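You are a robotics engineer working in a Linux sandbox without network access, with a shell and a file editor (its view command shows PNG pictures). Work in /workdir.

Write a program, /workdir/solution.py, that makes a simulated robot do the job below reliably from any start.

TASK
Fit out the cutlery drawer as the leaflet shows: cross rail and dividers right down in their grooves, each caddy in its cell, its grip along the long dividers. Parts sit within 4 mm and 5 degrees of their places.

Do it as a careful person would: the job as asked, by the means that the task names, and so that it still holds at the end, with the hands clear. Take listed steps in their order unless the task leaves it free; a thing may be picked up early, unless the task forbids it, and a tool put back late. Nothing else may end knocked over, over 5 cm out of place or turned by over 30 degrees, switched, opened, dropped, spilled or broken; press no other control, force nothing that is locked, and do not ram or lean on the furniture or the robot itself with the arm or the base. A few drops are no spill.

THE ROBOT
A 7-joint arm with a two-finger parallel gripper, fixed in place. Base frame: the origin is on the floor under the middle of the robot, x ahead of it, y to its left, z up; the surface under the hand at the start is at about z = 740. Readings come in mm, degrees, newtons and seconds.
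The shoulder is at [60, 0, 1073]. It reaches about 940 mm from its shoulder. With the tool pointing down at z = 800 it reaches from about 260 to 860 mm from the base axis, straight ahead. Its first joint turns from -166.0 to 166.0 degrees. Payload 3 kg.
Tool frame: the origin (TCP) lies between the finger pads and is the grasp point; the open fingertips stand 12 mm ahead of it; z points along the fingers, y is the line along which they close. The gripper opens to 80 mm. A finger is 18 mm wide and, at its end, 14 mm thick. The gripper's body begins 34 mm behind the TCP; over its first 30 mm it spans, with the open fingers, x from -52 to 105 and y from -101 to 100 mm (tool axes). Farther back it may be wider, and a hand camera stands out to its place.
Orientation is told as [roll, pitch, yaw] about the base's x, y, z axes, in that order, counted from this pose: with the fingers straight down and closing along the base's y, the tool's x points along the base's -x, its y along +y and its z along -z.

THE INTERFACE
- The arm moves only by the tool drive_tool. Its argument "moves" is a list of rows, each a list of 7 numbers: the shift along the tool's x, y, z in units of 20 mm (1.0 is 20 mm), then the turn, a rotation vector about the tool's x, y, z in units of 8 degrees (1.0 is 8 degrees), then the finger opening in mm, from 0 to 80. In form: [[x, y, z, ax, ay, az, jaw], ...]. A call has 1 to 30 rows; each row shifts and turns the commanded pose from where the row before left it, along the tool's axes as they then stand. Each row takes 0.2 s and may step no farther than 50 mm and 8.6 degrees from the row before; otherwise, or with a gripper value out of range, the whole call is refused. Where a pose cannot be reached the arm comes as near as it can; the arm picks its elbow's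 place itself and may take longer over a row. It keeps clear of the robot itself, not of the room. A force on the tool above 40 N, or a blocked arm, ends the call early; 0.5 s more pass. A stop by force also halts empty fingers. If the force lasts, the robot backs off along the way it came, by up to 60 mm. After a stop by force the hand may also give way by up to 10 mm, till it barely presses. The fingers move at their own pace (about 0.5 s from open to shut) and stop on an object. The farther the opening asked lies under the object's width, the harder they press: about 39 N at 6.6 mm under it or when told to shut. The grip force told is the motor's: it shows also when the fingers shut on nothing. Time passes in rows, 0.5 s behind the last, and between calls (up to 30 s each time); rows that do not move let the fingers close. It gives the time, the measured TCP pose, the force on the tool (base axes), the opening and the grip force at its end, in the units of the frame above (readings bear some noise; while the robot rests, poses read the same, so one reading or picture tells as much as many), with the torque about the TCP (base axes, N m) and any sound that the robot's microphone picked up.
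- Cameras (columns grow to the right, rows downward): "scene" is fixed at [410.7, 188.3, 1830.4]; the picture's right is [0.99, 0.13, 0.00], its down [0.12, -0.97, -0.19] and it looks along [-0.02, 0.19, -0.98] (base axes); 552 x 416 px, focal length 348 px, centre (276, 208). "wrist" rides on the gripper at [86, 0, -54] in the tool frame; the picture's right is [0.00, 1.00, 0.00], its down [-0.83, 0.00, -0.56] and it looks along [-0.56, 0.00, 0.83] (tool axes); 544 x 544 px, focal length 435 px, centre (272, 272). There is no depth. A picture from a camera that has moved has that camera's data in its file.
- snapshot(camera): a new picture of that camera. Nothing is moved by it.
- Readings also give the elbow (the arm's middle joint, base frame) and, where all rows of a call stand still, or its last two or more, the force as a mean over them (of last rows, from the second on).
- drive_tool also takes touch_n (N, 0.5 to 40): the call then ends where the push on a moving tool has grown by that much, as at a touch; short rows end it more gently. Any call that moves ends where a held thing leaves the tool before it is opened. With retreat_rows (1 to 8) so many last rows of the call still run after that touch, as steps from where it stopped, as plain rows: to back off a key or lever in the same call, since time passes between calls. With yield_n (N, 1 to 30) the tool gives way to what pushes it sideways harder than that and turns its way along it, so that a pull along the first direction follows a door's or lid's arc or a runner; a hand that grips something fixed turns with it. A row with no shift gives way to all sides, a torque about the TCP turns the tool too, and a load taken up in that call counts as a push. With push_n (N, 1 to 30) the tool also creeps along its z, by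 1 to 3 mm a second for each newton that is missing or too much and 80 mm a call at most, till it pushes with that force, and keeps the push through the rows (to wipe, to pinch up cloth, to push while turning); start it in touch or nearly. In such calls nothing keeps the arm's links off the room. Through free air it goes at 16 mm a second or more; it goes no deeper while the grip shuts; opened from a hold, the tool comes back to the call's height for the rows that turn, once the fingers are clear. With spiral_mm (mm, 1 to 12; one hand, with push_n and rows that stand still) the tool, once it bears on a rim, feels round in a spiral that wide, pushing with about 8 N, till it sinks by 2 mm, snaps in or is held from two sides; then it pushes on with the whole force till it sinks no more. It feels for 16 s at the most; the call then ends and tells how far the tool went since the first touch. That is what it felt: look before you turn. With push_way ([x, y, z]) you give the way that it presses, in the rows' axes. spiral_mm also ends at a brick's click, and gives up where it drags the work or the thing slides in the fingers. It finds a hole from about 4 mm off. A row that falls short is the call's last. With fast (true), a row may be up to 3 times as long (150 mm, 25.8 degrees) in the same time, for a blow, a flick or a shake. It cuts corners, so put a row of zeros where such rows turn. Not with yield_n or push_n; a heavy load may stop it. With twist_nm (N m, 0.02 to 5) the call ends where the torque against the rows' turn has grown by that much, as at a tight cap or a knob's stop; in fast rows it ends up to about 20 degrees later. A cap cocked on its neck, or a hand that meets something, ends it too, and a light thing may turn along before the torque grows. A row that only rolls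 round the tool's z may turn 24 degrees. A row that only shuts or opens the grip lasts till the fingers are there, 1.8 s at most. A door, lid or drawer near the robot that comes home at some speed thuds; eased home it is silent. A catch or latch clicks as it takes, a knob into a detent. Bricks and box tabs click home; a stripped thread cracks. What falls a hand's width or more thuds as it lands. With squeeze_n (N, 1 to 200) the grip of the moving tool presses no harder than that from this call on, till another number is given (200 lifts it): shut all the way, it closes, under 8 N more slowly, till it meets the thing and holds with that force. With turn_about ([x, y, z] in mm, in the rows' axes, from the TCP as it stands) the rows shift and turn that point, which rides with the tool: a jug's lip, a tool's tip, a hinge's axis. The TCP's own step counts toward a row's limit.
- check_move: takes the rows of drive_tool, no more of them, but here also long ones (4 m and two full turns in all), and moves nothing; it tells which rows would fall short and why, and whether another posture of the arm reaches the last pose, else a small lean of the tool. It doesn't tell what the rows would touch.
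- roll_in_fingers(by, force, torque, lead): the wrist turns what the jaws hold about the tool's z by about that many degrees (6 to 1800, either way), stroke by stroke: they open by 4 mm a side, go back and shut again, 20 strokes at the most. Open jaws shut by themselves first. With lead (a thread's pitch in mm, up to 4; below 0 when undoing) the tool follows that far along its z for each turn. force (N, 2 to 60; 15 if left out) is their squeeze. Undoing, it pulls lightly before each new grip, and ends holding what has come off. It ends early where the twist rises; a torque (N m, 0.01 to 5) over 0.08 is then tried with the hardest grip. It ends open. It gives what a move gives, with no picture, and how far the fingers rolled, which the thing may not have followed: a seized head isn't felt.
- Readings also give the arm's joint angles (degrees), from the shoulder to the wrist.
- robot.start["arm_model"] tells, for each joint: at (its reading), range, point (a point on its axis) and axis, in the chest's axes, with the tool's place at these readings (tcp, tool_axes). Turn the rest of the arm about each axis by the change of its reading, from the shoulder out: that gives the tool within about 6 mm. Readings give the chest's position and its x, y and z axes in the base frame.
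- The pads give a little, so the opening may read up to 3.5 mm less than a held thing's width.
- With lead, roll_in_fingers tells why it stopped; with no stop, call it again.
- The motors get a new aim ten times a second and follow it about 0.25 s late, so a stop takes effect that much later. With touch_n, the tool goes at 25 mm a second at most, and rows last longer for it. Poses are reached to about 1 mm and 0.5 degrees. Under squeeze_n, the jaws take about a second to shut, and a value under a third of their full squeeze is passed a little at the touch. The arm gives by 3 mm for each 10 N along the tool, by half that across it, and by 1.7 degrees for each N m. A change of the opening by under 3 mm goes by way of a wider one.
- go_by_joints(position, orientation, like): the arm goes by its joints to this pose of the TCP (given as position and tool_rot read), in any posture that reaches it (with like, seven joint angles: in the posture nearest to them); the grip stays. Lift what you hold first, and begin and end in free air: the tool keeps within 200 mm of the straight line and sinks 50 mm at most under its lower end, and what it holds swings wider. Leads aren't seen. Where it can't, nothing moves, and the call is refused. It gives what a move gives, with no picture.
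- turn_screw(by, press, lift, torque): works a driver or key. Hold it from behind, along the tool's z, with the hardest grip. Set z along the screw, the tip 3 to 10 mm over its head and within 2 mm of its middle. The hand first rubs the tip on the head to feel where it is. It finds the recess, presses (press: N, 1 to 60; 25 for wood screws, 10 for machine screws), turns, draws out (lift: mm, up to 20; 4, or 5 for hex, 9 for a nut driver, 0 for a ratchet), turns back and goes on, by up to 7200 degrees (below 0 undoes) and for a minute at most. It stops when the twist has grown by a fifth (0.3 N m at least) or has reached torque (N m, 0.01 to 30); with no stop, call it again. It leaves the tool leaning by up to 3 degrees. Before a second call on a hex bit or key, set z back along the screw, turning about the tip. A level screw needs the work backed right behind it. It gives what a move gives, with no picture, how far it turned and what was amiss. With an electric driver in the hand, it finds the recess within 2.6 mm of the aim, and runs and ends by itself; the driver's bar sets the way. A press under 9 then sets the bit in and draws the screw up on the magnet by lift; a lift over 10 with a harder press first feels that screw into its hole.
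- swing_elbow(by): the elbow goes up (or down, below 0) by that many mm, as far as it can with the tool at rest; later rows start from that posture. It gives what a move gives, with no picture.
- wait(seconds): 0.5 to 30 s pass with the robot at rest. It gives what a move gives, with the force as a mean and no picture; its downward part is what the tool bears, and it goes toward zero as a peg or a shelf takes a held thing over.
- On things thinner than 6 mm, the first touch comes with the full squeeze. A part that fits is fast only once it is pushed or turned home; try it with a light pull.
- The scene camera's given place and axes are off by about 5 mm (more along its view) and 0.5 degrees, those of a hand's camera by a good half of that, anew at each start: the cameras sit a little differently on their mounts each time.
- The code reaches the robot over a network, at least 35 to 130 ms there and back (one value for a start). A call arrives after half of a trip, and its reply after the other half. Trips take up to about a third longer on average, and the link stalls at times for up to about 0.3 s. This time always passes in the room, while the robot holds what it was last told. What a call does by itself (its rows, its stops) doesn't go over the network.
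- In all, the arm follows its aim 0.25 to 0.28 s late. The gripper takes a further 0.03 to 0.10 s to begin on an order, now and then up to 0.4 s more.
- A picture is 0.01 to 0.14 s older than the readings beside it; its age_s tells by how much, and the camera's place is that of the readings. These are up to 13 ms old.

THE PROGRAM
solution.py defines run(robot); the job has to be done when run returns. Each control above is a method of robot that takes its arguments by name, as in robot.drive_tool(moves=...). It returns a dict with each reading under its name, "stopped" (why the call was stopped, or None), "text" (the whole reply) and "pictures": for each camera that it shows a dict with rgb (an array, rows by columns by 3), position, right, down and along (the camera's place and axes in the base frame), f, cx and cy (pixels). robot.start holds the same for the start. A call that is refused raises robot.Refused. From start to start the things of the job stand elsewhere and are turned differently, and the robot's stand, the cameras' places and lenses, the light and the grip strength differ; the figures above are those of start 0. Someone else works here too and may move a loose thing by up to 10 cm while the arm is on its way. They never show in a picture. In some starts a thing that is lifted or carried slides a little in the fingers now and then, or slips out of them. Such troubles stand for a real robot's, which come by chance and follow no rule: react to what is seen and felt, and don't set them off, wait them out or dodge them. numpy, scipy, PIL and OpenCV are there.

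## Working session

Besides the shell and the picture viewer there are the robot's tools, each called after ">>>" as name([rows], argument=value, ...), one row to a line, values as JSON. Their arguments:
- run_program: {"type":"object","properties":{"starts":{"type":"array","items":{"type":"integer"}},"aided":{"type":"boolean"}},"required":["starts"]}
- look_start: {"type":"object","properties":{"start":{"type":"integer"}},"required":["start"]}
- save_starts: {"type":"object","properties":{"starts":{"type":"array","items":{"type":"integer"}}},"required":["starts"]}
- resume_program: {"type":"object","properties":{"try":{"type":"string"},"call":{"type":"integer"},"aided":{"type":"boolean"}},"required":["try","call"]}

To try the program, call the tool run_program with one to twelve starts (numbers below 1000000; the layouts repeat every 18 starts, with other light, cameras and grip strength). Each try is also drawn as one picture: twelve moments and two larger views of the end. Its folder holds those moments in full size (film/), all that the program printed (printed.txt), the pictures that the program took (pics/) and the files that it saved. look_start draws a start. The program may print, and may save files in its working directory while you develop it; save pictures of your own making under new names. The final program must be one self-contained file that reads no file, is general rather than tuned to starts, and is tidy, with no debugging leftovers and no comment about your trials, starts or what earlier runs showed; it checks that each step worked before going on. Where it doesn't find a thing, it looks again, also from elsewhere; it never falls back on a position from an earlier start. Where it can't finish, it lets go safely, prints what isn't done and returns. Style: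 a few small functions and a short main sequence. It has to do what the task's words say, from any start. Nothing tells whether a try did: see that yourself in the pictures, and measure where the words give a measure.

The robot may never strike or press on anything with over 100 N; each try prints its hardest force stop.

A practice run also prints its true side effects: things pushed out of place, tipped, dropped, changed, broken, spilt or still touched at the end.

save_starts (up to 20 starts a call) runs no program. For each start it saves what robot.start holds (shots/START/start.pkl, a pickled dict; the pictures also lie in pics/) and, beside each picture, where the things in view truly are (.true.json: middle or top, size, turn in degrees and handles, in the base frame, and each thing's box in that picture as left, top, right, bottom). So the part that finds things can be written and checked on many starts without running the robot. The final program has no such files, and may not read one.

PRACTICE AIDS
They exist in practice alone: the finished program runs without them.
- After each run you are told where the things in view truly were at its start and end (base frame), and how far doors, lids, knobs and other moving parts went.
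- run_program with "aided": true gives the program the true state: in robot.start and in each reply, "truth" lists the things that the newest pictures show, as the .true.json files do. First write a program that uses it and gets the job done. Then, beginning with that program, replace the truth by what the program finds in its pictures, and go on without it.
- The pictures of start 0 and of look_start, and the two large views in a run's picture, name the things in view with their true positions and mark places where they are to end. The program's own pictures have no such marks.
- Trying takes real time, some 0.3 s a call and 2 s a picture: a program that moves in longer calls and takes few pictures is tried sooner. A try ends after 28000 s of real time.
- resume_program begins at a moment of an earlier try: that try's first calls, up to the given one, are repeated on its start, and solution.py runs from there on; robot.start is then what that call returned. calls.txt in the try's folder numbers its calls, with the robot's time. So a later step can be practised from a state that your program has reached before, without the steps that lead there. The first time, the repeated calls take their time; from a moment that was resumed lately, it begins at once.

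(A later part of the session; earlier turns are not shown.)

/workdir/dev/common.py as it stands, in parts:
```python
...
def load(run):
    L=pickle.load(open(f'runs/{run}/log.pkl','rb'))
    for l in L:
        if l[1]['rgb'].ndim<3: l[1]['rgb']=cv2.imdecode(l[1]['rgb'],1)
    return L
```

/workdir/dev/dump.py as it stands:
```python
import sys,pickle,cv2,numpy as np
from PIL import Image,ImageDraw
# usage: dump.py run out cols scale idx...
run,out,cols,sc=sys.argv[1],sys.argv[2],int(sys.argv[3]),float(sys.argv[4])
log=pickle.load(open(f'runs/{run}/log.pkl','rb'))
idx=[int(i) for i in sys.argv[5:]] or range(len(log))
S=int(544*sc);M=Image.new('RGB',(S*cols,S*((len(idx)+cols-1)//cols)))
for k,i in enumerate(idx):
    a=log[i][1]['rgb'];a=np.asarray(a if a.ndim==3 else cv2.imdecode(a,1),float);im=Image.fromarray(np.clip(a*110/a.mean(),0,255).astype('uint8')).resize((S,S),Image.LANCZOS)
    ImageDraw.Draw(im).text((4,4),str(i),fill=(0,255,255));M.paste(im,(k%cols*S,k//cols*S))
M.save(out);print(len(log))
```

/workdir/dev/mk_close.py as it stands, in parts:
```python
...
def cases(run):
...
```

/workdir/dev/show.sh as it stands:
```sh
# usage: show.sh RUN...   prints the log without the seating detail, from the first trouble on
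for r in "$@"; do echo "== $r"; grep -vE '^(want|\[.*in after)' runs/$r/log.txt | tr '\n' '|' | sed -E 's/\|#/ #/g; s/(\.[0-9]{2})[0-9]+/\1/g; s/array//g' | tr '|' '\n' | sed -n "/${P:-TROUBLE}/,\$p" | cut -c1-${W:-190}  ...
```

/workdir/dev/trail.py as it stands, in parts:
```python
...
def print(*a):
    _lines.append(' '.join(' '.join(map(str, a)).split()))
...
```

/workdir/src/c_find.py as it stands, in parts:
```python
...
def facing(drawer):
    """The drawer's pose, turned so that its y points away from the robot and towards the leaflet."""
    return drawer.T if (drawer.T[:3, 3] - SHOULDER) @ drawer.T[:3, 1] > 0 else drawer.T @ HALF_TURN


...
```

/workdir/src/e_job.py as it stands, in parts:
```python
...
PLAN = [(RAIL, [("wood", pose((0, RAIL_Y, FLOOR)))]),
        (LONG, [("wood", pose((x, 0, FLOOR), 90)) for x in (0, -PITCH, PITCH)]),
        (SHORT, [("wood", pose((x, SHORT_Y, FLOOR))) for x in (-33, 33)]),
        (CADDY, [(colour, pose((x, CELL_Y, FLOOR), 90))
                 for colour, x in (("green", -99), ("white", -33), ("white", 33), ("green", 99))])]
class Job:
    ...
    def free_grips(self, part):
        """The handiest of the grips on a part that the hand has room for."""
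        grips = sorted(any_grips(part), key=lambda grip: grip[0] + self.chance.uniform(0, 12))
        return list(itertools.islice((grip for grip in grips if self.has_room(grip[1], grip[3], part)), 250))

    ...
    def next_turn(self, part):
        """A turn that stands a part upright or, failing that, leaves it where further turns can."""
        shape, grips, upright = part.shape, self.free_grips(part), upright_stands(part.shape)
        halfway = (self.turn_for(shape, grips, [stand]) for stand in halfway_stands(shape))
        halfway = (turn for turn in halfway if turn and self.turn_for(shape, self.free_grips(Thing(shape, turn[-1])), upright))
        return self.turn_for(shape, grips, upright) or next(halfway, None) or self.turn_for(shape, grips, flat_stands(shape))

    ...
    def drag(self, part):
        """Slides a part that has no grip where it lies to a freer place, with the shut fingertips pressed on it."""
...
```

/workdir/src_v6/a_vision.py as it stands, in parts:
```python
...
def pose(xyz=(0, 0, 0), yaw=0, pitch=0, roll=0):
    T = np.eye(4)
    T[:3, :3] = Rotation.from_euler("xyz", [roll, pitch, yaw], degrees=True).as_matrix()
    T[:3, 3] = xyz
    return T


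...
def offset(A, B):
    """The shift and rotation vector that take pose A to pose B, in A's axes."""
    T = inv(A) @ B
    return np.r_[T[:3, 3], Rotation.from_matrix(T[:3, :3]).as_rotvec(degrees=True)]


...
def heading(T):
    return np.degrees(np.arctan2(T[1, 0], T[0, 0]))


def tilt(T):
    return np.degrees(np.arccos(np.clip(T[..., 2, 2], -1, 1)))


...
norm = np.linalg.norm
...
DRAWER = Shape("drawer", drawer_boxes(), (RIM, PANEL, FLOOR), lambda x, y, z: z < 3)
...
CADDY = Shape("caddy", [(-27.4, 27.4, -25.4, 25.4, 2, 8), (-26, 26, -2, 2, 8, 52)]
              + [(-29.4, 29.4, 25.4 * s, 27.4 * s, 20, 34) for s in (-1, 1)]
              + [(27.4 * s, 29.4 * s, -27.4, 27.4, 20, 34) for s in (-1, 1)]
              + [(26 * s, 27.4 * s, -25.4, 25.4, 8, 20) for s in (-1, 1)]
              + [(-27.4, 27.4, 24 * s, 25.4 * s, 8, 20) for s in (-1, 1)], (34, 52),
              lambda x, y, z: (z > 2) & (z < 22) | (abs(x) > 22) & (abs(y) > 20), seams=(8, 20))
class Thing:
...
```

View /tmp/a.png

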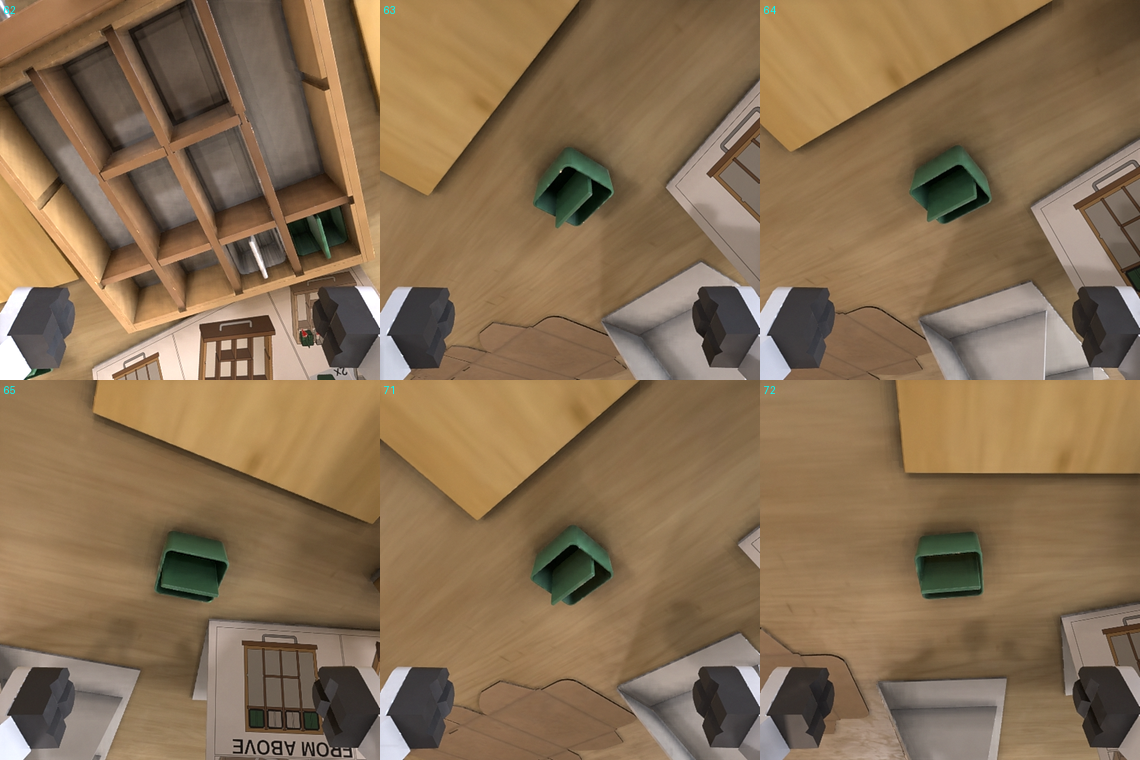

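```bash
cd /workdir; cut -d' ' -f2- runs/039_start50/calls.txt | grep -o 'check_move\|drive_tool\|snapshot' | sort | uniq -c; cat > dev/t_far.py <<'E'
exec(open('dev/common.py').read())
import multiprocessing as mp
class Stub:
    wrench=np.zeros(6); stopped=None
    def go(s,H,**k): s.H=H
    move=go
    def can_follow(s,p): return all(map(reachable,p))
def job_for(DT,loose,placed=()):
    j=Job.__new__(Job); j.arm=Stub(); j.drawer=Thing(DRAWER,DT); j.table=DT[2,3]; j.placed=list(placed); j.loose=loose; j.chance=np.random.default_rng(0); j.held=j.lost=None; j.bumps=[]; j.dragged=0
    return j
c=[c for c in pickle.load(open('runs/039_start50/cases.pkl','rb')) if c['n']==3][1]
DT=c['things'][0][1]; placed=[Thing(sh,T) for sh,slots in PLAN for _,T in slots][:8]
def one(a):
    r,yaw=a; j=job_for(DT,[],placed); t0=time.time()
    part=Thing(CADDY,pose((60,0,740),22.4)@pose((r,0,0),yaw))
    g=j.free_grips(part); t=j.next_turn(part); d=''
    if not t:
        try: j.drag(part); d='drag'
        except Trouble: d='NONE'
    return r,yaw,len(g),t and (t[2],int(tilt(t[0]))),d,int(time.time()-t0)
if __name__=='__main__':
    print(heading(c['after'])-22.4, offset(facing(Thing(DRAWER,DT)),c['after']))
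    with mp.Pool(2) as P:
        for r in P.imap(one,[(r,y) for r in (890,930,970) for y in range(0,91,15)]): print(r,flush=True)
E
OMP_NUM_THREADS=1 python3 dev/t_far.py
```

```text
      4 check_move
    527 drive_tool
    114 snapshot
115.55071341098278 [ 406.   164.9   -0.5   -0.2    0.8 -176.2]
(890, 0, 35, (4, 30), '', 1)
(890, 15, 32, (4, 40), '', 1)
(890, 30, 11, (4, 33), '', 0)
(890, 45, 3, (4, 37), '', 0)
(890, 60, 4, (4, 37), '', 0)
(890, 75, 2, (59, 40), '', 0)
(890, 90, 3, (59, 40), '', 0)
(930, 0, 0, None, 'NONE', 8)
(930, 15, 0, None, 'NONE', 8)
(930, 30, 0, None, 'NONE', 8)
(930, 45, 0, None, 'NONE', 7)
(930, 60, 0, None, 'NONE', 8)
(930, 75, 0, None, 'NONE', 8)
(930, 90, 0, None, 'NONE', 8)
(970, 0, 0, None, 'NONE', 7)
(970, 15, 0, None, 'NONE', 7)
(970, 30, 0, None, 'NONE', 6)
(970, 45, 0, None, 'NONE', 6)
(970, 60, 0, None, 'NONE', 6)
(970, 75, 0, None, 'NONE', 6)
(970, 90, 0, None, 'NONE', 6)
```

```bash
cd /workdir; cat > dev/check.py <<'E'
# usage: check.py RUNPREFIX  (aided logs)   or   check.py < pasted "truly, at the end" lines
import sys,re,glob,pickle,numpy as np
SLOTS={'rail':[(0,68,33,0)],'long':[(x,0,33,90) for x in (-66,0,66)],'short':[(x,-40,33,0) for x in (-33,33)],'green':[(x,103,34,0) for x in (-99,99)],'white':[(x,103,34,0) for x in (-33,33)]}
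def check(name,things):
    d=[t for t in things if 'drawer box' in t[0]][0]; a=np.radians(d[2]); R=np.array([[np.cos(a),np.sin(a)],[-np.sin(a),np.cos(a)]])
    n=0; wp=wa=0
    for key,slots in SLOTS.items():
        for x,y,z,yaw in slots:
            c=[(np.linalg.norm(np.r_[R@(np.array(t[1][:2])-d[1][:2])+[0,-25],t[1][2]-740]-[x,y,z]),abs((t[2]-d[2]-yaw+90)%180-90)) for t in things if key in t[0]]
            p,an=min(c,default=(999,0)); n+=p<=4 and an<=5; wp,wa=max(wp,p),max(wa,an)
    print(name,n,'of 10; worst %.1f mm, %.0f deg'%(wp,wa))
if len(sys.argv)>1:
    for r in sorted(glob.glob(f'runs/{sys.argv[1]}*/log.pkl')):
        L=pickle.load(open(r,'rb')); check(r.split('/')[1],[(t['name'],t['centre'],t['yaw']) for l in L[-2:] for t in l[4]])
else:
    for l in sys.stdin:
        T=[(m[1],[float(v) for v in m[2].split(',')],float(m[3])) for m in re.finditer(r'([a-z ]+) middle \[(.*?)\], turned (\S+) degrees',l)]
        if T: check(l[:8],T)
E
python3 dev/check.py 039; python3 dev/check.py 034
```

```text
039_start39 10 of 10; worst 1.8 mm, 0 deg
039_start40 10 of 10; worst 1.6 mm, 1 deg
039_start41 10 of 10; worst 2.1 mm, 1 deg
039_start42 10 of 10; worst 1.0 mm, 1 deg
039_start43 10 of 10; worst 3.1 mm, 1 deg
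039_start44 10 of 10; worst 2.1 mm, 1 deg
039_start45 10 of 10; worst 2.0 mm, 1 deg
039_start46 10 of 10; worst 1.9 mm, 1 deg
039_start47 10 of 10; worst 2.1 mm, 0 deg
039_start48 10 of 10; worst 2.1 mm, 1 deg
039_start49 10 of 10; worst 2.3 mm, 1 deg
039_start50 10 of 10; worst 2.1 mm, 1 deg
034_start27 10 of 10; worst 2.7 mm, 1 deg
034_start28 10 of 10; worst 2.2 mm, 1 deg
034_start29 10 of 10; worst 1.9 mm, 1 deg
034_start30 10 of 10; worst 1.9 mm, 0 deg
034_start31 0 of 10; worst 386.2 mm, 90 deg
034_start32 10 of 10; worst 2.3 mm, 3 deg
034_start33 10 of 10; worst 2.0 mm, 1 deg
034_start34 10 of 10; worst 1.8 mm, 1 deg
034_start35 10 of 10; worst 1.9 mm, 0 deg
034_start36 3 of 10; worst 352.0 mm, 89 deg
034_start37 10 of 10; worst 2.0 mm, 1 deg
034_start38 10 of 10; worst 1.2 mm, 0 deg
```

>>> run_program(starts=[51,52,53,54,55,56,57,58,59,60,61,62], aided=true)

```text
start 51: the program ran to its end; ended at 855 s after 528 calls; force stops 0; side effects: none; picture: runs/040_start51/film.png
truly, at the start (base frame, mm): cutlery drawer box middle [369.0, 399.0, 782.0], turned -44.0 degrees; notched cross rail middle [174.0, 526.0, 774.0], turned 48.0 degrees; long divider middle [63.0, 626.0, 774.0], turned 48.0 degrees; long divider middle [100.0, 593.0, 774.0], turned 48.0 degrees; long divider middle [137.0, 559.0, 774.0], turned 48.0 degrees; short divider middle [470.0, 78.0, 774.0], turned 53.0 degrees; short divider middle [534.0, 29.0, 774.0], turned 53.0 degrees; green caddy middle [545.0, 164.0, 775.0], turned -113.0 degrees; white caddy middle [601.0, 98.0, 775.0], turned 35.0 degrees; white caddy middle [614.0, 312.0, 772.0], turned -96.0 degrees; green caddy middle [716.0, 138.0, 775.0], turned -57.0 degrees; cutlery drawer leaflet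 middle [613.0, 584.0, 873.0], turned -43.0 degrees; cutlery drawer parts board middle [119.0, 576.0, 752.0], turned -42.0 degrees
truly, at the end (base frame, mm): cutlery drawer box middle [369.0, 400.0, 782.0], turned -44.0 degrees; notched cross rail middle [433.0, 466.0, 773.0], turned 136.0 degrees; long divider middle [433.0, 372.0, 773.0], turned 46.0 degrees; long divider middle [338.0, 464.0, 773.0], turned 46.0 degrees; long divider middle [386.0, 417.0, 773.0], turned 46.0 degrees; short divider middle [334.0, 412.0, 773.0], turned 136.0 degrees; short divider middle [381.0, 366.0, 773.0], turned 136.0 degrees; green caddy middle [527.0, 422.0, 774.0], turned -45.0 degrees; white caddy middle [482.0, 470.0, 774.0], turned 136.0 degrees; white caddy middle [435.0, 515.0, 774.0], turned -44.0 degrees; green caddy middle [388.0, 561.0, 774.0], turned -45.0 degrees; cutlery drawer leaflet middle [613.0, 584.0, 873.0], turned -43.0 degrees; cutlery drawer parts board middle [119.0, 576.0, 752.0], turned -42.0 degrees; cutlery drawer parts board middle [566.0, 137.0, 752.0], turned -37.0 degrees
truly, parts that move: brown spares box left lid wing turns from 90 (shut) to 0 (open) degrees: 0 at the start, 0 to 0 on the way, 0 at the end; brown spares box tuck flap turns from 90 (shut) to 0 (open) degrees: -0 at the start, -0 to -0 on the way, -0 at the end; brown spares box left back ear turns from 90 (shut) to 0 (open) degrees: 0 at the start, 0 to 0 on the way, 0 at the end
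10 seated; []

start 52: the program ran to its end; ended at 876 s after 537 calls; force stops 0; side effects: none; picture: runs/040_start52/film.png
truly, at the start (base frame, mm): cutlery drawer box middle [418.0, 519.0, 782.0], turned -40.0 degrees; notched cross rail middle [271.0, 709.0, 774.0], turned 43.0 degrees; long divider middle [170.0, 820.0, 774.0], turned 43.0 degrees; long divider middle [203.0, 783.0, 774.0], turned 43.0 degrees; long divider middle [237.0, 746.0, 774.0], turned 43.0 degrees; short divider middle [532.0, 234.0, 774.0], turned 46.0 degrees; short divider middle [589.0, 178.0, 774.0], turned 46.0 degrees; green caddy middle [598.0, 316.0, 775.0], turned -44.0 degrees; white caddy middle [666.0, 178.0, 775.0], turned -75.0 degrees; white caddy middle [659.0, 404.0, 775.0], turned 14.0 degrees; green caddy middle [711.0, 271.0, 775.0], turned -60.0 degrees
truly, at the end (base frame, mm): cutlery drawer box middle [418.0, 520.0, 782.0], turned -40.0 degrees; notched cross rail middle [478.0, 592.0, 773.0], turned 140.0 degrees; long divider middle [485.0, 497.0, 773.0], turned 50.0 degrees; long divider middle [384.0, 582.0, 773.0], turned 50.0 degrees; long divider middle [435.0, 540.0, 773.0], turned 50.0 degrees; short divider middle [383.0, 531.0, 773.0], turned 140.0 degrees; short divider middle [434.0, 488.0, 773.0], turned 140.0 degrees; green caddy middle [425.0, 682.0, 774.0], turned -40.0 degrees; white caddy middle [526.0, 599.0, 774.0], turned -40.0 degrees; white caddy middle [476.0, 640.0, 774.0], turned -40.0 degrees; green caddy middle [576.0, 556.0, 774.0], turned -40.0 degrees; cutlery drawer parts board middle [220.0, 765.0, 752.0], turned -47.0 degrees; cutlery drawer parts board middle [634.0, 281.0, 752.0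], turned -44.0 degrees; cutlery drawer leaflet middle [716.0, 762.0, 873.0], turned -50.0 degrees
truly, parts that move: brown spares box left lid wing turns from 90 (shut) to 0 (open) degrees: 0 at the start, 0 to 0 on the way, 0 at the end
10 seated; ['arm was stopped: stopped in row 7: the']

start 53: the program ran to its end; ended at 901 s after 542 calls; force stops 0; side effects: none; picture: runs/040_start53/film.png
truly, at the start (base frame, mm): cutlery drawer box middle [400.0, 567.0, 782.0], turned -47.0 degrees; notched cross rail middle [244.0, 725.0, 774.0], turned 44.0 degrees; long divider middle [139.0, 832.0, 774.0], turned 44.0 degrees; long divider middle [174.0, 796.0, 774.0], turned 44.0 degrees; long divider middle [209.0, 761.0, 774.0], turned 44.0 degrees; short divider middle [503.0, 248.0, 774.0], turned 42.0 degrees; short divider middle [557.0, 189.0, 774.0], turned 42.0 degrees; green caddy middle [588.0, 298.0, 775.0], turned -70.0 degrees; white caddy middle [689.0, 213.0, 775.0], turned 17.0 degrees; white caddy middle [637.0, 438.0, 775.0], turned -86.0 degrees; green caddy middle [741.0, 310.0, 775.0], turned -175.0 degrees; cutlery drawer parts board middle [191.0, 778.0, 752.0], turned -46.0 degrees
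truly, at the end (base frame, mm): cutlery drawer box middle [400.0, 567.0, 782.0], turned -47.0 degrees; notched cross rail middle [468.0, 631.0, 773.0], turned 133.0 degrees; long divider middle [464.0, 536.0, 773.0], turned 43.0 degrees; long divider middle [374.0, 633.0, 773.0], turned 43.0 degrees; long divider middle [419.0, 585.0, 773.0], turned 43.0 degrees; short divider middle [368.0, 582.0, 773.0], turned 133.0 degrees; short divider middle [412.0, 534.0, 773.0], turned 133.0 degrees; green caddy middle [426.0, 728.0, 774.0], turned 133.0 degrees; white caddy middle [517.0, 632.0, 774.0], turned -47.0 degrees; white caddy middle [471.0, 678.0, 774.0], turned 133.0 degrees; green caddy middle [562.0, 583.0, 774.0], turned 133.0 degrees; cutlery drawer parts board middle [191.0, 778.0, 752.0], turned -46.0 degrees; cutlery drawer leaflet middle [606.0, 826.0, 873.0], turned -44.0 degrees; cutlery drawer parts board middle [608.0, 289.0, 752.0], turned -48.0 degrees
truly, parts that move: brown spares box left lid wing turns from 90 (shut) to 0 (open) degrees: 0 at the start, 0 to 0 on the way, 0 at the end; brown spares box tuck flap turns from 90 (shut) to 0 (open) degrees: -0 at the start, -0 to -0 on the way, -0 at the end; brown spares box left back ear turns from 90 (shut) to 0 (open) degrees: 0 at the start, 0 to 0 on the way, 0 at the end
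10 seated; ['arm was stopped: stopped in row 7: the']

start 54: the program ran to its end; ended at 1278 s after 741 calls; force stops 1, the hardest at 40 N; side effects: none; picture: runs/040_start54/film.png
truly, at the start (base frame, mm): cutlery drawer box middle [462.0, 475.0, 782.0], turned -45.0 degrees; notched cross rail middle [290.0, 646.0, 774.0], turned 53.0 degrees; long divider middle [170.0, 736.0, 774.0], turned 53.0 degrees; long divider middle [210.0, 706.0, 774.0], turned 53.0 degrees; long divider middle [250.0, 676.0, 774.0], turned 53.0 degrees; short divider middle [555.0, 203.0, 774.0], turned 44.0 degrees; short divider middle [611.0, 146.0, 774.0], turned 44.0 degrees; green caddy middle [669.0, 337.0, 775.0], turned 175.0 degrees; white caddy middle [726.0, 196.0, 775.0], turned 82.0 degrees; white caddy middle [760.0, 450.0, 766.0], turned -161.0 degrees; green caddy middle [829.0, 388.0, 766.0], turned -144.0 degrees; cutlery drawer parts board middle [659.0, 248.0, 752.0], turned -46.0 degrees
truly, at the end (base frame, mm): cutlery drawer box middle [462.0, 476.0, 782.0], turned -45.0 degrees; notched cross rail middle [528.0, 542.0, 773.0], turned 135.0 degrees; long divider middle [527.0, 447.0, 773.0], turned 45.0 degrees; long divider middle [433.0, 541.0, 773.0], turned 45.0 degrees; long divider middle [480.0, 494.0, 773.0], turned 45.0 degrees; short divider middle [428.0, 489.0, 773.0], turned 135.0 degrees; short divider middle [475.0, 443.0, 773.0], turned -45.0 degrees; green caddy middle [483.0, 637.0, 774.0], turned 135.0 degrees; white caddy middle [576.0, 543.0, 774.0], turned 135.0 degrees; white caddy middle [530.0, 590.0, 774.0], turned 135.0 degrees; green caddy middle [622.0, 496.0, 774.0], turned 135.0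 degrees; cutlery drawer parts board middle [230.0, 691.0, 752.0], turned -37.0 degrees; cutlery drawer leaflet middle [672.0, 761.0, 873.0], turned -50.0 degrees; cutlery drawer parts board middle [658.0, 248.0, 752.0], turned -46.0 degrees
truly, parts that move: brown spares box tuck flap turns from 90 (shut) to 0 (open) degrees: -0 at the start, -0 to -0 on the way, -0 at the end; brown spares box left lid wing turns from 90 (shut) to 0 (open) degrees: 0 at the start, 0 to 0 on the way, 0 at the end; brown spares box lid turns from 90 (shut) to 0 (open) degrees: -0 at the start, -0 to -0 on the way, -0 at the end
10 seated; ['arm was stopped: stopped in row 10: th', 'fingers missed the short divider', 'short divider slid in the fingers']

start 55: the program ran to its end; ended at 843 s after 515 calls; force stops 0; side effects: none; picture: runs/040_start55/film.png
truly, at the start (base frame, mm): cutlery drawer box middle [398.0, 582.0, 782.0], turned -44.0 degrees; notched cross rail middle [189.0, 701.0, 774.0], turned 47.0 degrees; long divider middle [80.0, 804.0, 774.0], turned 47.0 degrees; long divider middle [116.0, 770.0, 774.0], turned 47.0 degrees; long divider middle [153.0, 736.0, 774.0], turned 47.0 degrees; short divider middle [509.0, 261.0, 774.0], turned 37.0 degrees; short divider middle [557.0, 198.0, 774.0], turned 37.0 degrees; green caddy middle [587.0, 333.0, 775.0], turned -53.0 degrees; white caddy middle [711.0, 187.0, 772.0], turned 20.0 degrees; white caddy middle [662.0, 390.0, 775.0], turned -53.0 degrees; green caddy middle [786.0, 304.0, 775.0], turned -177.0 degrees; cutlery drawer parts board middle [617.0, 293.0, 752.0], turned -53.0 degrees
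truly, at the end (base frame, mm): cutlery drawer box middle [398.0, 583.0, 782.0], turned -44.0 degrees; notched cross rail middle [462.0, 650.0, 773.0], turned 136.0 degrees; long divider middle [463.0, 556.0, 773.0], turned 46.0 degrees; long divider middle [367.0, 646.0, 773.0], turned 46.0 degrees; long divider middle [415.0, 601.0, 773.0], turned 46.0 degrees; short divider middle [364.0, 595.0, 773.0], turned 136.0 degrees; short divider middle [411.0, 550.0, 773.0], turned 137.0 degrees; green caddy middle [557.0, 606.0, 774.0], turned -44.0 degrees; white caddy middle [511.0, 653.0, 774.0], turned -44.0 degrees; white caddy middle [463.0, 700.0, 774.0], turned -44.0 degrees; green caddy middle [415.0, 744.0, 774.0], turned 136.0 degrees; cutlery drawer leaflet middle [635.0, 807.0, 873.0], turned -41.0 degrees; cutlery drawer parts board middle [136.0, 751.0, 752.0], turned -43.0 degrees; cutlery drawer parts board middle [617.0, 293.0, 752.0], turned -53.0 degrees
truly, parts that move: brown spares box left lid wing turns from 90 (shut) to 0 (open) degrees: 0 at the start, 0 to 0 on the way, 0 at the end; brown spares box tuck flap turns from 90 (shut) to 0 (open) degrees: -0 at the start, -0 to -0 on the way, -0 at the end; brown spares box left back ear turns from 90 (shut) to 0 (open) degrees: 0 at the start, 0 to 0 on the way, 0 at the end
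10 seated; []

start 56: the program ran to its end; ended at 806 s after 500 calls; force stops 0; side effects: none; picture: runs/040_start56/film.png
truly, at the start (base frame, mm): cutlery drawer box middle [472.0, 502.0, 782.0], turned 131.0 degrees; notched cross rail middle [276.0, 651.0, 774.0], turned 51.0 degrees; long divider middle [160.0, 746.0, 774.0], turned 51.0 degrees; long divider middle [199.0, 714.0, 774.0], turned 51.0 degrees; long divider middle [237.0, 683.0, 774.0], turned 51.0 degrees; short divider middle [559.0, 212.0, 774.0], turned 45.0 degrees; short divider middle [615.0, 156.0, 774.0], turned 45.0 degrees; green caddy middle [626.0, 293.0, 775.0], turned -45.0 degrees; white caddy middle [697.0, 223.0, 775.0], turned -45.0 degrees; white caddy middle [701.0, 392.0, 775.0], turned -140.0 degrees; green caddy middle [775.0, 249.0, 775.0], turned -135.0 degrees
truly, at the end (base frame, mm): cutlery drawer box middle [472.0, 502.0, 782.0], turned 131.0 degrees; notched cross rail middle [402.0, 440.0, 773.0], turned 132.0 degrees; long divider middle [409.0, 535.0, 773.0], turned -139.0 degrees; long divider middle [497.0, 435.0, 773.0], turned -139.0 degrees; long divider middle [453.0, 485.0, 773.0], turned -138.0 degrees; short divider middle [504.0, 486.0, 773.0], turned 132.0 degrees; short divider middle [460.0, 536.0, 773.0], turned 131.0 degrees; green caddy middle [441.0, 343.0, 774.0], turned 132.0 degrees; white caddy middle [354.0, 440.0, 774.0], turned 132.0 degrees; white caddy middle [398.0, 393.0, 774.0], turned -48.0 degrees; green caddy middle [311.0, 491.0, 774.0], turned 131.0 degrees; cutlery drawer parts board middle [218.0, 698.0, 752.0], turned -39.0 degrees; cutlery drawer parts board middle [661.0, 258.0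, 752.0], turned -45.0 degrees
truly, parts that move: brown spares box tuck flap turns from 90 (shut) to 0 (open) degrees: -0 at the start, -0 to -0 on the way, -0 at the end
10 seated; []

start 57: the program ran to its end; ended at 820 s after 522 calls; force stops 0; side effects: none; picture: runs/040_start57/film.png
truly, at the start (base frame, mm): cutlery drawer box middle [389.0, 428.0, 782.0], turned -43.0 degrees; notched cross rail middle [195.0, 564.0, 774.0], turned 45.0 degrees; long divider middle [89.0, 671.0, 774.0], turned 45.0 degrees; long divider middle [124.0, 636.0, 774.0], turned 45.0 degrees; long divider middle [160.0, 600.0, 774.0], turned 45.0 degrees; short divider middle [488.0, 141.0, 774.0], turned 45.0 degrees; short divider middle [544.0, 85.0, 774.0], turned 45.0 degrees; green caddy middle [528.0, 212.0, 775.0], turned 123.0 degrees; white caddy middle [651.0, 102.0, 775.0], turned 126.0 degrees; white caddy middle [614.0, 355.0, 775.0], turned 14.0 degrees; green caddy middle [769.0, 245.0, 772.0], turned -152.0 degrees; cutlery drawer parts board middle [142.0, 618.0, 752.0], turned -45.0 degrees
truly, at the end (base frame, mm): cutlery drawer box middle [389.0, 429.0, 782.0], turned -43.0 degrees; notched cross rail middle [452.0, 498.0, 773.0], turned 138.0 degrees; long divider middle [455.0, 403.0, 773.0], turned 47.0 degrees; long divider middle [357.0, 493.0, 773.0], turned 47.0 degrees; long divider middle [405.0, 448.0, 773.0], turned 48.0 degrees; short divider middle [354.0, 441.0, 773.0], turned 137.0 degrees; short divider middle [403.0, 396.0, 773.0], turned 137.0 degrees; green caddy middle [402.0, 591.0, 774.0], turned 137.0 degrees; white caddy middle [501.0, 501.0, 774.0], turned 137.0 degrees; white caddy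 middle [452.0, 546.0, 774.0], turned -43.0 degrees; green caddy middle [549.0, 457.0, 774.0], turned 138.0 degrees; cutlery drawer parts board middle [141.0, 619.0, 752.0], turned -45.0 degrees; cutlery drawer leaflet middle [631.0, 681.0, 873.0], turned -42.0 degrees; cutlery drawer parts board middle [590.0, 188.0, 752.0], turned -45.0 degrees
truly, parts that move: brown spares box left lid wing turns from 90 (shut) to 0 (open) degrees: 0 at the start, 0 to 0 on the way, 0 at the end; brown spares box tuck flap turns from 90 (shut) to 0 (open) degrees: -0 at the start, -0 to -0 on the way, -0 at the end; brown spares box lid turns from 90 (shut) to 0 (open) degrees: -0 at the start, -0 to -0 on the way, -0 at the end; brown spares box left back ear turns from 90 (shut) to 0 (open) degrees: 0 at the start, 0 to 0 on the way, 0 at the end
10 seated; []

start 58: the program ran to its end; ended at 797 s after 511 calls; force stops 0; side effects: none; picture: runs/040_start58/film.png
truly, at the start (base frame, mm): cutlery drawer box middle [299.0, 410.0, 782.0], turned -44.0 degrees; notched cross rail middle [109.0, 551.0, 774.0], turned 44.0 degrees; long divider middle [4.0, 658.0, 774.0], turned 44.0 degrees; long divider middle [39.0, 622.0, 774.0], turned 44.0 degrees; long divider middle [74.0, 586.0, 774.0], turned 44.0 degrees; short divider middle [425.0, 121.0, 774.0], turned 46.0 degrees; short divider middle [483.0, 66.0, 774.0], turned 46.0 degrees; green caddy middle [511.0, 206.0, 775.0], turned 135.0 degrees; white caddy middle [654.0, 91.0, 772.0], turned 36.0 degrees; white caddy middle [497.0, 294.0, 775.0], turned -50.0 degrees; green caddy middle [653.0, 213.0, 775.0], turned 62.0 degrees; cutlery drawer parts board middle [56.0, 604.0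, 752.0], turned -46.0 degrees
truly, at the end (base frame, mm): cutlery drawer box middle [299.0, 411.0, 782.0], turned -44.0 degrees; notched cross rail middle [364.0, 477.0, 773.0], turned 136.0 degrees; long divider middle [364.0, 383.0, 773.0], turned 46.0 degrees; long divider middle [268.0, 475.0, 773.0], turned 46.0 degrees; long divider middle [316.0, 429.0, 773.0], turned 46.0 degrees; short divider middle [265.0, 423.0, 773.0], turned 136.0 degrees; short divider middle [313.0, 378.0, 773.0], turned 136.0 degrees; green caddy middle [318.0, 572.0, 774.0], turned 136.0 degrees; white caddy middle [412.0, 481.0, 774.0], turned 136.0 degrees; white caddy middle [365.0, 527.0, 774.0], turned -44.0 degrees; green caddy middle [459.0, 434.0, 774.0], turned 136.0 degrees; cutlery drawer parts board middle [56.0, 604.0, 752.0], turned -46.0 degrees; cutlery drawer leaflet middle [586.0, 658.0, 873.0], turned -53.0 degrees; cutlery drawer parts board middle [527.0, 169.0, 752.0], turned -44.0 degrees
truly, parts that move: brown spares box left lid wing turns from 90 (shut) to 0 (open) degrees: 0 at the start, 0 to 0 on the way, 0 at the end; brown spares box tuck flap turns from 90 (shut) to 0 (open) degrees: -0 at the start, -0 to -0 on the way, -0 at the end; brown spares box left back ear turns from 90 (shut) to 0 (open) degrees: 0 at the start, 0 to 0 on the way, 0 at the end
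10 seated; []

start 59: the program ran to its end; ended at 902 s after 550 calls; force stops 0; side effects: none; picture: runs/040_start59/film.png
truly, at the start (base frame, mm): cutlery drawer box middle [383.0, 489.0, 782.0], turned -42.0 degrees; notched cross rail middle [200.0, 644.0, 774.0], turned 44.0 degrees; long divider middle [95.0, 751.0, 774.0], turned 44.0 degrees; long divider middle [130.0, 715.0, 774.0], turned 44.0 degrees; long divider middle [165.0, 680.0, 774.0], turned 44.0 degrees; short divider middle [488.0, 212.0, 774.0], turned 45.0 degrees; short divider middle [544.0, 156.0, 774.0], turned 45.0 degrees; green caddy middle [549.0, 327.0, 775.0], turned -146.0 degrees; white caddy middle [653.0, 195.0, 775.0], turned -73.0 degrees; white caddy middle [656.0, 450.0, 771.0], turned -90.0 degrees; green caddy middle [744.0, 290.0, 775.0], turned 93.0 degrees; cutlery drawer parts board middle [590.0, 258.0, 752.0], turned -45.0 degrees
truly, at the end (base frame, mm): cutlery drawer box middle [383.0, 489.0, 782.0], turned -42.0 degrees; notched cross rail middle [445.0, 559.0, 773.0], turned 138.0 degrees; long divider middle [449.0, 465.0, 773.0], turned 48.0 degrees; long divider middle [350.0, 552.0, 773.0], turned 48.0 degrees; long divider middle [399.0, 508.0, 773.0], turned 48.0 degrees; short divider middle [348.0, 500.0, 773.0], turned 138.0 degrees; short divider middle [398.0, 456.0, 773.0], turned 139.0 degrees; green caddy middle [394.0, 650.0, 774.0], turned 138.0 degrees; white caddy middle [494.0, 564.0, 774.0], turned -42.0 degrees; white caddy middle [444.0, 608.0, 774.0], turned -42.0 degrees; green caddy middle [542.0, 519.0, 774.0], turned 138.0 degrees; cutlery drawer leaflet middle [653.0, 667.0, 873.0], turned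 -45.0 degrees; cutlery drawer parts board middle [147.0, 698.0, 752.0], turned -46.0 degrees; cutlery drawer parts board middle [590.0, 258.0, 752.0], turned -45.0 degrees
truly, parts that move: brown spares box left lid wing turns from 90 (shut) to 0 (open) degrees: 0 at the start, 0 to 0 on the way, 0 at the end; brown spares box tuck flap turns from 90 (shut) to 0 (open) degrees: -0 at the start, -0 to -0 on the way, -0 at the end; brown spares box lid turns from 90 (shut) to 0 (open) degrees: -0 at the start, -0 to -0 on the way, -0 at the end
10 seated; ['arm was stopped: stopped in row 7: the', 'arm was stopped: stopped in row 7: the']

start 60: the program ran to its end; ended at 989 s after 590 calls; force stops 0; side effects: none; picture: runs/040_start60/film.png
truly, at the start (base frame, mm): cutlery drawer box middle [260.0, 443.0, 782.0], turned -44.0 degrees; notched cross rail middle [136.0, 651.0, 774.0], turned 49.0 degrees; long divider middle [23.0, 750.0, 774.0], turned 49.0 degrees; long divider middle [61.0, 717.0, 774.0], turned 49.0 degrees; long divider middle [98.0, 684.0, 774.0], turned 49.0 degrees; short divider middle [405.0, 125.0, 774.0], turned 52.0 degrees; short divider middle [468.0, 76.0, 774.0], turned 52.0 degrees; green caddy middle [478.0, 188.0, 775.0], turned 91.0 degrees; white caddy middle [600.0, 236.0, 775.0], turned -65.0 degrees; white caddy middle [497.0, 348.0, 775.0], turned -161.0 degrees; green caddy middle [645.0, 337.0, 766.0], turned -100.0 degrees; cutlery drawer parts board middle [501.0, 183.0, 752.0], turned -38.0 degrees
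truly, at the end (base frame, mm): cutlery drawer box middle [261.0, 443.0, 782.0], turned -44.0 degrees; notched cross rail middle [326.0, 510.0, 773.0], turned 136.0 degrees; long divider middle [326.0, 415.0, 773.0], turned 46.0 degrees; long divider middle [230.0, 507.0, 773.0], turned 46.0 degrees; long divider middle [279.0, 462.0, 773.0], turned 46.0 degrees; short divider middle [227.0, 456.0, 773.0], turned 137.0 degrees; short divider middle [274.0, 410.0, 773.0], turned 135.0 degrees; green caddy middle [279.0, 604.0, 774.0], turned 136.0 degrees; white caddy middle [374.0, 512.0, 774.0], turned -44.0 degrees; white caddy middle [327.0, 559.0, 774.0], turned 136.0 degrees; green caddy middle [421.0, 466.0, 774.0], turned -44.0 degrees; cutlery drawer parts board middle [79.0, 701.0, 752.0], turned -41.0 degrees; cutlery drawer leaflet middle [464.0, 749.0, 873.0], turned -51.0 degrees; cutlery drawer parts board middle [501.0, 184.0, 752.0], turned -38.0 degrees
truly, parts that move: brown spares box tuck flap turns from 90 (shut) to 0 (open) degrees: -0 at the start, -0 to -0 on the way, -0 at the end; brown spares box left lid wing turns from 90 (shut) to 0 (open) degrees: 0 at the start, 0 to 0 on the way, 0 at the end; brown spares box lid turns from 90 (shut) to 0 (open) degrees: -0 at the start, -0 to -0 on the way, -0 at the end
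10 seated; ['short divider slid in the fingers', 'arm was stopped: stopped in row 11: th']

start 61: the program ran to its end; ended at 827 s after 522 calls; force stops 0; side effects: none; picture: runs/040_start61/film.png
truly, at the start (base frame, mm): cutlery drawer box middle [436.0, 625.0, 782.0], turned -45.0 degrees; notched cross rail middle [240.0, 758.0, 774.0], turned 52.0 degrees; long divider middle [122.0, 851.0, 774.0], turned 52.0 degrees; long divider middle [162.0, 820.0, 774.0], turned 52.0 degrees; long divider middle [201.0, 789.0, 774.0], turned 52.0 degrees; short divider middle [510.0, 311.0, 774.0], turned 43.0 degrees; short divider middle [564.0, 252.0, 774.0], turned 43.0 degrees; green caddy middle [587.0, 370.0, 775.0], turned 112.0 degrees; white caddy middle [659.0, 281.0, 775.0], turned -132.0 degrees; white caddy middle [622.0, 511.0, 775.0], turned 146.0 degrees; green caddy middle [716.0, 338.0, 775.0], turned 120.0 degrees; cutlery drawer parts board middle [614.0, 353.0, 752.0], turned -47.0 degrees
truly, at the end (base frame, mm): cutlery drawer box middle [421.0, 571.0, 782.0], turned -45.0 degrees; notched cross rail middle [487.0, 637.0, 773.0], turned 135.0 degrees; long divider middle [486.0, 543.0, 773.0], turned 45.0 degrees; long divider middle [393.0, 635.0, 773.0], turned 45.0 degrees; long divider middle [439.0, 589.0, 773.0], turned 45.0 degrees; short divider middle [388.0, 584.0, 773.0], turned 135.0 degrees; short divider middle [434.0, 538.0, 773.0], turned 135.0 degrees; green caddy middle [441.0, 733.0, 774.0], turned -45.0 degrees; white caddy middle [535.0, 639.0, 774.0], turned -45.0 degrees; white caddy middle [489.0, 685.0, 774.0], turned 136.0 degrees; green caddy middle [582.0, 593.0, 774.0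], turned 135.0 degrees; cutlery drawer parts board middle [614.0, 353.0, 752.0], turned -47.0 degrees; cutlery drawer parts board middle [181.0, 805.0, 752.0], turned -38.0 degrees; cutlery drawer leaflet middle [624.0, 906.0, 873.0], turned -45.0 degrees
truly, parts that move: brown spares box left lid wing turns from 90 (shut) to 0 (open) degrees: 0 at the start, 0 to 0 on the way, 0 at the end
10 seated; []

start 62: the program ran to its end; ended at 827 s after 530 calls; force stops 0; side effects: none; picture: runs/040_start62/film.png
truly, at the start (base frame, mm): cutlery drawer box middle [378.0, 419.0, 782.0], turned -44.0 degrees; notched cross rail middle [225.0, 597.0, 774.0], turned 44.0 degrees; long divider middle [120.0, 705.0, 774.0], turned 44.0 degrees; long divider middle [155.0, 669.0, 774.0], turned 44.0 degrees; long divider middle [190.0, 633.0, 774.0], turned 44.0 degrees; short divider middle [488.0, 141.0, 774.0], turned 45.0 degrees; short divider middle [544.0, 85.0, 774.0], turned 45.0 degrees; green caddy middle [477.0, 204.0, 775.0], turned 151.0 degrees; white caddy middle [636.0, 108.0, 775.0], turned -111.0 degrees; white caddy middle [643.0, 328.0, 775.0], turned 11.0 degrees; green caddy middle [726.0, 182.0, 775.0], turned 158.0 degrees
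truly, at the end (base frame, mm): cutlery drawer box middle [379.0, 419.0, 782.0], turned -44.0 degrees; notched cross rail middle [444.0, 486.0, 773.0], turned 136.0 degrees; long divider middle [444.0, 392.0, 773.0], turned 46.0 degrees; long divider middle [348.0, 484.0, 773.0], turned 46.0 degrees; long divider middle [396.0, 438.0, 773.0], turned 46.0 degrees; short divider middle [344.0, 432.0, 773.0], turned 136.0 degrees; short divider middle [392.0, 387.0, 773.0], turned 136.0 degrees; green caddy middle [397.0, 580.0, 774.0], turned 136.0 degrees; white caddy middle [492.0, 489.0, 774.0], turned -44.0 degrees; white caddy middle [445.0, 534.0, 774.0], turned -44.0 degrees; green caddy middle [538.0, 442.0, 774.0], turned 136.0 degrees; cutlery drawer leaflet middle [623.0, 620.0, 873.0], turned -46.0 degrees; cutlery drawer parts board middle [173.0, 651.0, 752.0], turned -46.0 degrees; cutlery drawer parts board middle [590.0, 187.0, 752.0], turned -45.0 degrees
truly, parts that move: brown spares box left lid wing turns from 90 (shut) to 0 (open) degrees: 0 at the start, 0 to 0 on the way, 0 at the end; brown spares box tuck flap turns from 90 (shut) to 0 (open) degrees: -0 at the start, -0 to -0 on the way, -0 at the end
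10 seated; []
```

```bash
cd /workdir; python3 dev/check.py 040; grep -v '^want\|^#' runs/040_start61/log.txt | grep -n "^drawer\|pulled\|TROUBLE" | head -8 | cut -c1-150; python3 - <<'E'
import pickle
L=pickle.load(open('runs/040_start61/log.pkl','rb')); last=None
for i,l in enumerate(L):
    d=[(t['centre'],t['yaw']) for t in l[4] if 'drawer box' in t['name']]
    if d and d!=last: print(i,d); last=d
E
P="TROUBLE" N=36 W=200 sh dev/show.sh 040_start54
```

```text
040_start51 10 of 10; worst 2.5 mm, 1 deg
040_start52 10 of 10; worst 2.2 mm, 0 deg
040_start53 10 of 10; worst 2.0 mm, 0 deg
040_start54 10 of 10; worst 1.0 mm, 0 deg
040_start55 10 of 10; worst 2.0 mm, 1 deg
040_start56 10 of 10; worst 2.9 mm, 1 deg
040_start57 10 of 10; worst 2.1 mm, 1 deg
040_start58 10 of 10; worst 1.3 mm, 0 deg
040_start59 10 of 10; worst 2.1 mm, 1 deg
040_start60 10 of 10; worst 1.3 mm, 1 deg
040_start61 10 of 10; worst 1.6 mm, 1 deg
040_start62 10 of 10; worst 1.7 mm, 0 deg
1:drawer 0.91 [452.6 642.8 738.9] -44.73 mount [ 1.6 0.2 2.5 -0.2 0.2 0.2]
2:drawer 0.9 [438.6 587.2 740.7] -44.81 mount [ 1.9 1.1 1.1 -0.2 0.2 0.1]
3:pulled [ 29.2 -49.3 1.8 0. 0. -0.1]
8:drawer 0.87 [0.4 0. 0. 0. 0. 0. ]
10:drawer 0.92 [-0.5 0. 0. 0. 0. -0.1]
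15:drawer 0.9 [ 0.4 -0.3 0. 0. 0. -0. ]
17:drawer 0.91 [-0.2 0.2 0. 0. 0. 0. ]
22:drawer 0.83 [-0. 0.2 0. 0. 0. 0.1]
0 [([436.0, 625.0, 782.0], -45.0)]
6 [([422.0, 569.0, 782.0], -45.0)]
66 [([421.0, 571.0, 782.0], -45.0)]
== 040_start54
TROUBLE the arm was stopped: stopped in row 10: the held thing left the tool; the commanded pose is now the measured one ; width 0.0 fit 0.8 #44 #45
drawer 0.84 [-0.1 0. 0. 0. 0. -0. ] #46 #47 #48
seek short divider ['wood'] [('sh', 'wo', 82, 56, ([580. , 310.1, 752.2]), 89), ('sh', 'wo', 67, 45, ([685.1, 590.7, 784.1]), 89), ('sh', 'wo', 55, 45, ([572.6, 211.1, 788.8]), 171)] #49 #50 #51
close 3 True 0.89 [579.8 310.4 752.7] 90 moved [ 0.2 1. -0.2 1.4 0.2 1.8]
PART short divider wood
turn 60.5 30 60 [ -0. -10.7 3. 90.7 90.7 -52.4] [-100. -154. 134.5 180. 0. 0. ]
stop stopped in row 4: the force on the tool changed by as much as was asked; the commanded pos [-1.1 0.7 0.5]
TROUBLE the fingers missed the short divider ; width 13.9 fit 0.89 #52 #53
drawer 0.84 [0.2 0. 0. 0. 0. 0. ] #54 #55 #56
seek short divider ['wood'] [('sh', 'wo', 85, 60, ([580.1, 310.3, 752.8]), 89), ('sh', 'wo', 50, 51, ([595.3, 194.9, 777.8]), 85), ('sh', 'wo', 56, 44, ([600.7, 181.4, 795. ]), 94), ('sh', 'wo', 53, 4
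close 3 True 0.87 [580. 310.3 752.5] 89 moved [ 0. 0.4 0.2 0.2 -0.1 -0. ]
PART short divider wood
no turn
stop stopped in row 12: the force on the tool changed by as much as was asked; the commanded po [-0.8 -1.2 -0.5]
stop stopped in row 5: the force on the tool passed its limit at 40 N (the readings are from af [0.2 0.2 0.5]
dragged to [210.7 -47.3 135.2 0.1 -0.1 90.2] #60 #61
drawer 0.86 [-0.2 -0. 0. 0. 0. 0. ] #62 #63 #64
seek short divider ['wood'] [('sh', 'wo', 89, 62, ([588.3, 311.7, 753. ]), 89), ('sh', 'wo', 56, 52, ([599.4, 187.4, 761.4]), 76), ('sh', 'wo', 53, 44, ([797.3, 308.1, 768.7]), 65)] #65 #66 #67
close 3 True 0.85 [588.3 311.6 752.2] 89 moved [-0. 0.7 0. -0.1 -0.1 -0.3]
PART short divider wood
no turn
stop stopped in row 12: the force on the tool changed by as much as was asked; the commanded po [ 0.5 -0.3 0.7]
dragged to [224.7 -69.7 133.4 -0.1 0.2 0.1] #68 #69
drawer 0.86 [ 0.2 -0. 0. 0. 0. -0. ] #70 #71 #72
seek short divider ['wood'] [('sh', 'wo', 90, 60, ([598.5, 304.3, 752.5]), 90)] #73 #74 #75
close 3 True 0.87 [598.4 304.2 752.7] 89 moved [ -0.1 0.2 49.9 -180. -1.3 0. ]
PART short divider wood
turn 50 1 0 [-16.2 -12. 25. 90. 0. 0. ] [ 25. -154. 88.5 -69.3 -69.3 69.3]
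stop stopped in row 12: the force on the tool changed by as much as was asked; the commanded po [-1. -0.6 -0.1]
grip 49.2 [ 0.1 0. 0. 0. -0. 0. ] [ 16.2 -25. -9.6 -90. 0. 0. ]
stop stopped in row 17: the force on the tool changed by as much as was asked; the commanded po [ 0.8 -0.7 0.6]
set down [ 25. -154. 88.5 -69.3 -69.3 69.3] #76 #77 #78
close 3 True 0.94 [371.4 384. 828.6] 89 moved [ 0. -0.4 -0.8 0.7 -0.2 -0.5]
PART short divider wood
turn 60.5 29 60 [ -0. -10.7 30. 46.7 -46.7 80.9] [-100. -154. 84.5 0. 0. 0. ]
grip 60.8 [ 0.2 0. 0. -0. 0. 0. ] [-20.7 0. -18.3 -46.7 46.7 -80.9]
```

```bash
cd /workdir; cat > dev/moves.py <<'E'
import pickle,glob,sys,numpy as np
for r in sorted(glob.glob('runs/*/log.pkl')):
    if r.split('/')[1]<sys.argv[1]: continue
    try: L=pickle.load(open(r,'rb'))
    except Exception: continue
    out=[]
    for key in ('drawer box','leaflet'):
      last=None
      for i,l in enumerate(L):
        d=[np.r_[t['centre'][:2],t['yaw']] for t in (l[4] or []) if key in t['name']] if len(l)>4 else []
        if d:
            if last is not None and abs(d[0]-last).max()>8: out.append((key,i,(d[0]-last).tolist()))
            last=d[0]
    if out: print(r.split('/')[1],int(r.split('/')[1][9:])%18,out)
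E
python3 dev/moves.py 014; grep -l pulled runs/*/log.txt | tr '\n' ' '; sed -n 8,22p runs/040_start61/calls.txt | cut -c1-150; python3 dev/dump.py 040_start61 /tmp/a.png 2 0.7 1 6
```

```text
018_start7 7 [('drawer box', 6, [-25.0, -28.0, -1.0])]
022_start25 7 [('drawer box', 6, [-24.0, -28.0, -1.0])]
030_start7 7 [('drawer box', 6, [-26.0, -28.0, -2.0])]
039_start43 7 [('drawer box', 6, [-24.0, -28.0, -1.0])]
040_start61 7 [('drawer box', 6, [-14.0, -56.0, 0.0])]
runs/018_start7/log.txt runs/022_start25/log.txt runs/030_start7/log.txt runs/039_start43/log.txt runs/040_start61/log.txt 8 16.2 s drive_tool
9 16.2 s snapshot
10 19.7 s drive_tool
11 19.8 s snapshot
12 26.1 s drive_tool
13 28.0 s drive_tool
14 29.8 s drive_tool
15 32.9 s drive_tool
16 34.1 s drive_tool
17 35.5 s drive_tool
18 37.5 s drive_tool
19 37.5 s snapshot
20 41.3 s drive_tool
21 41.4 s snapshot
22 44.6 s drive_tool
80
```

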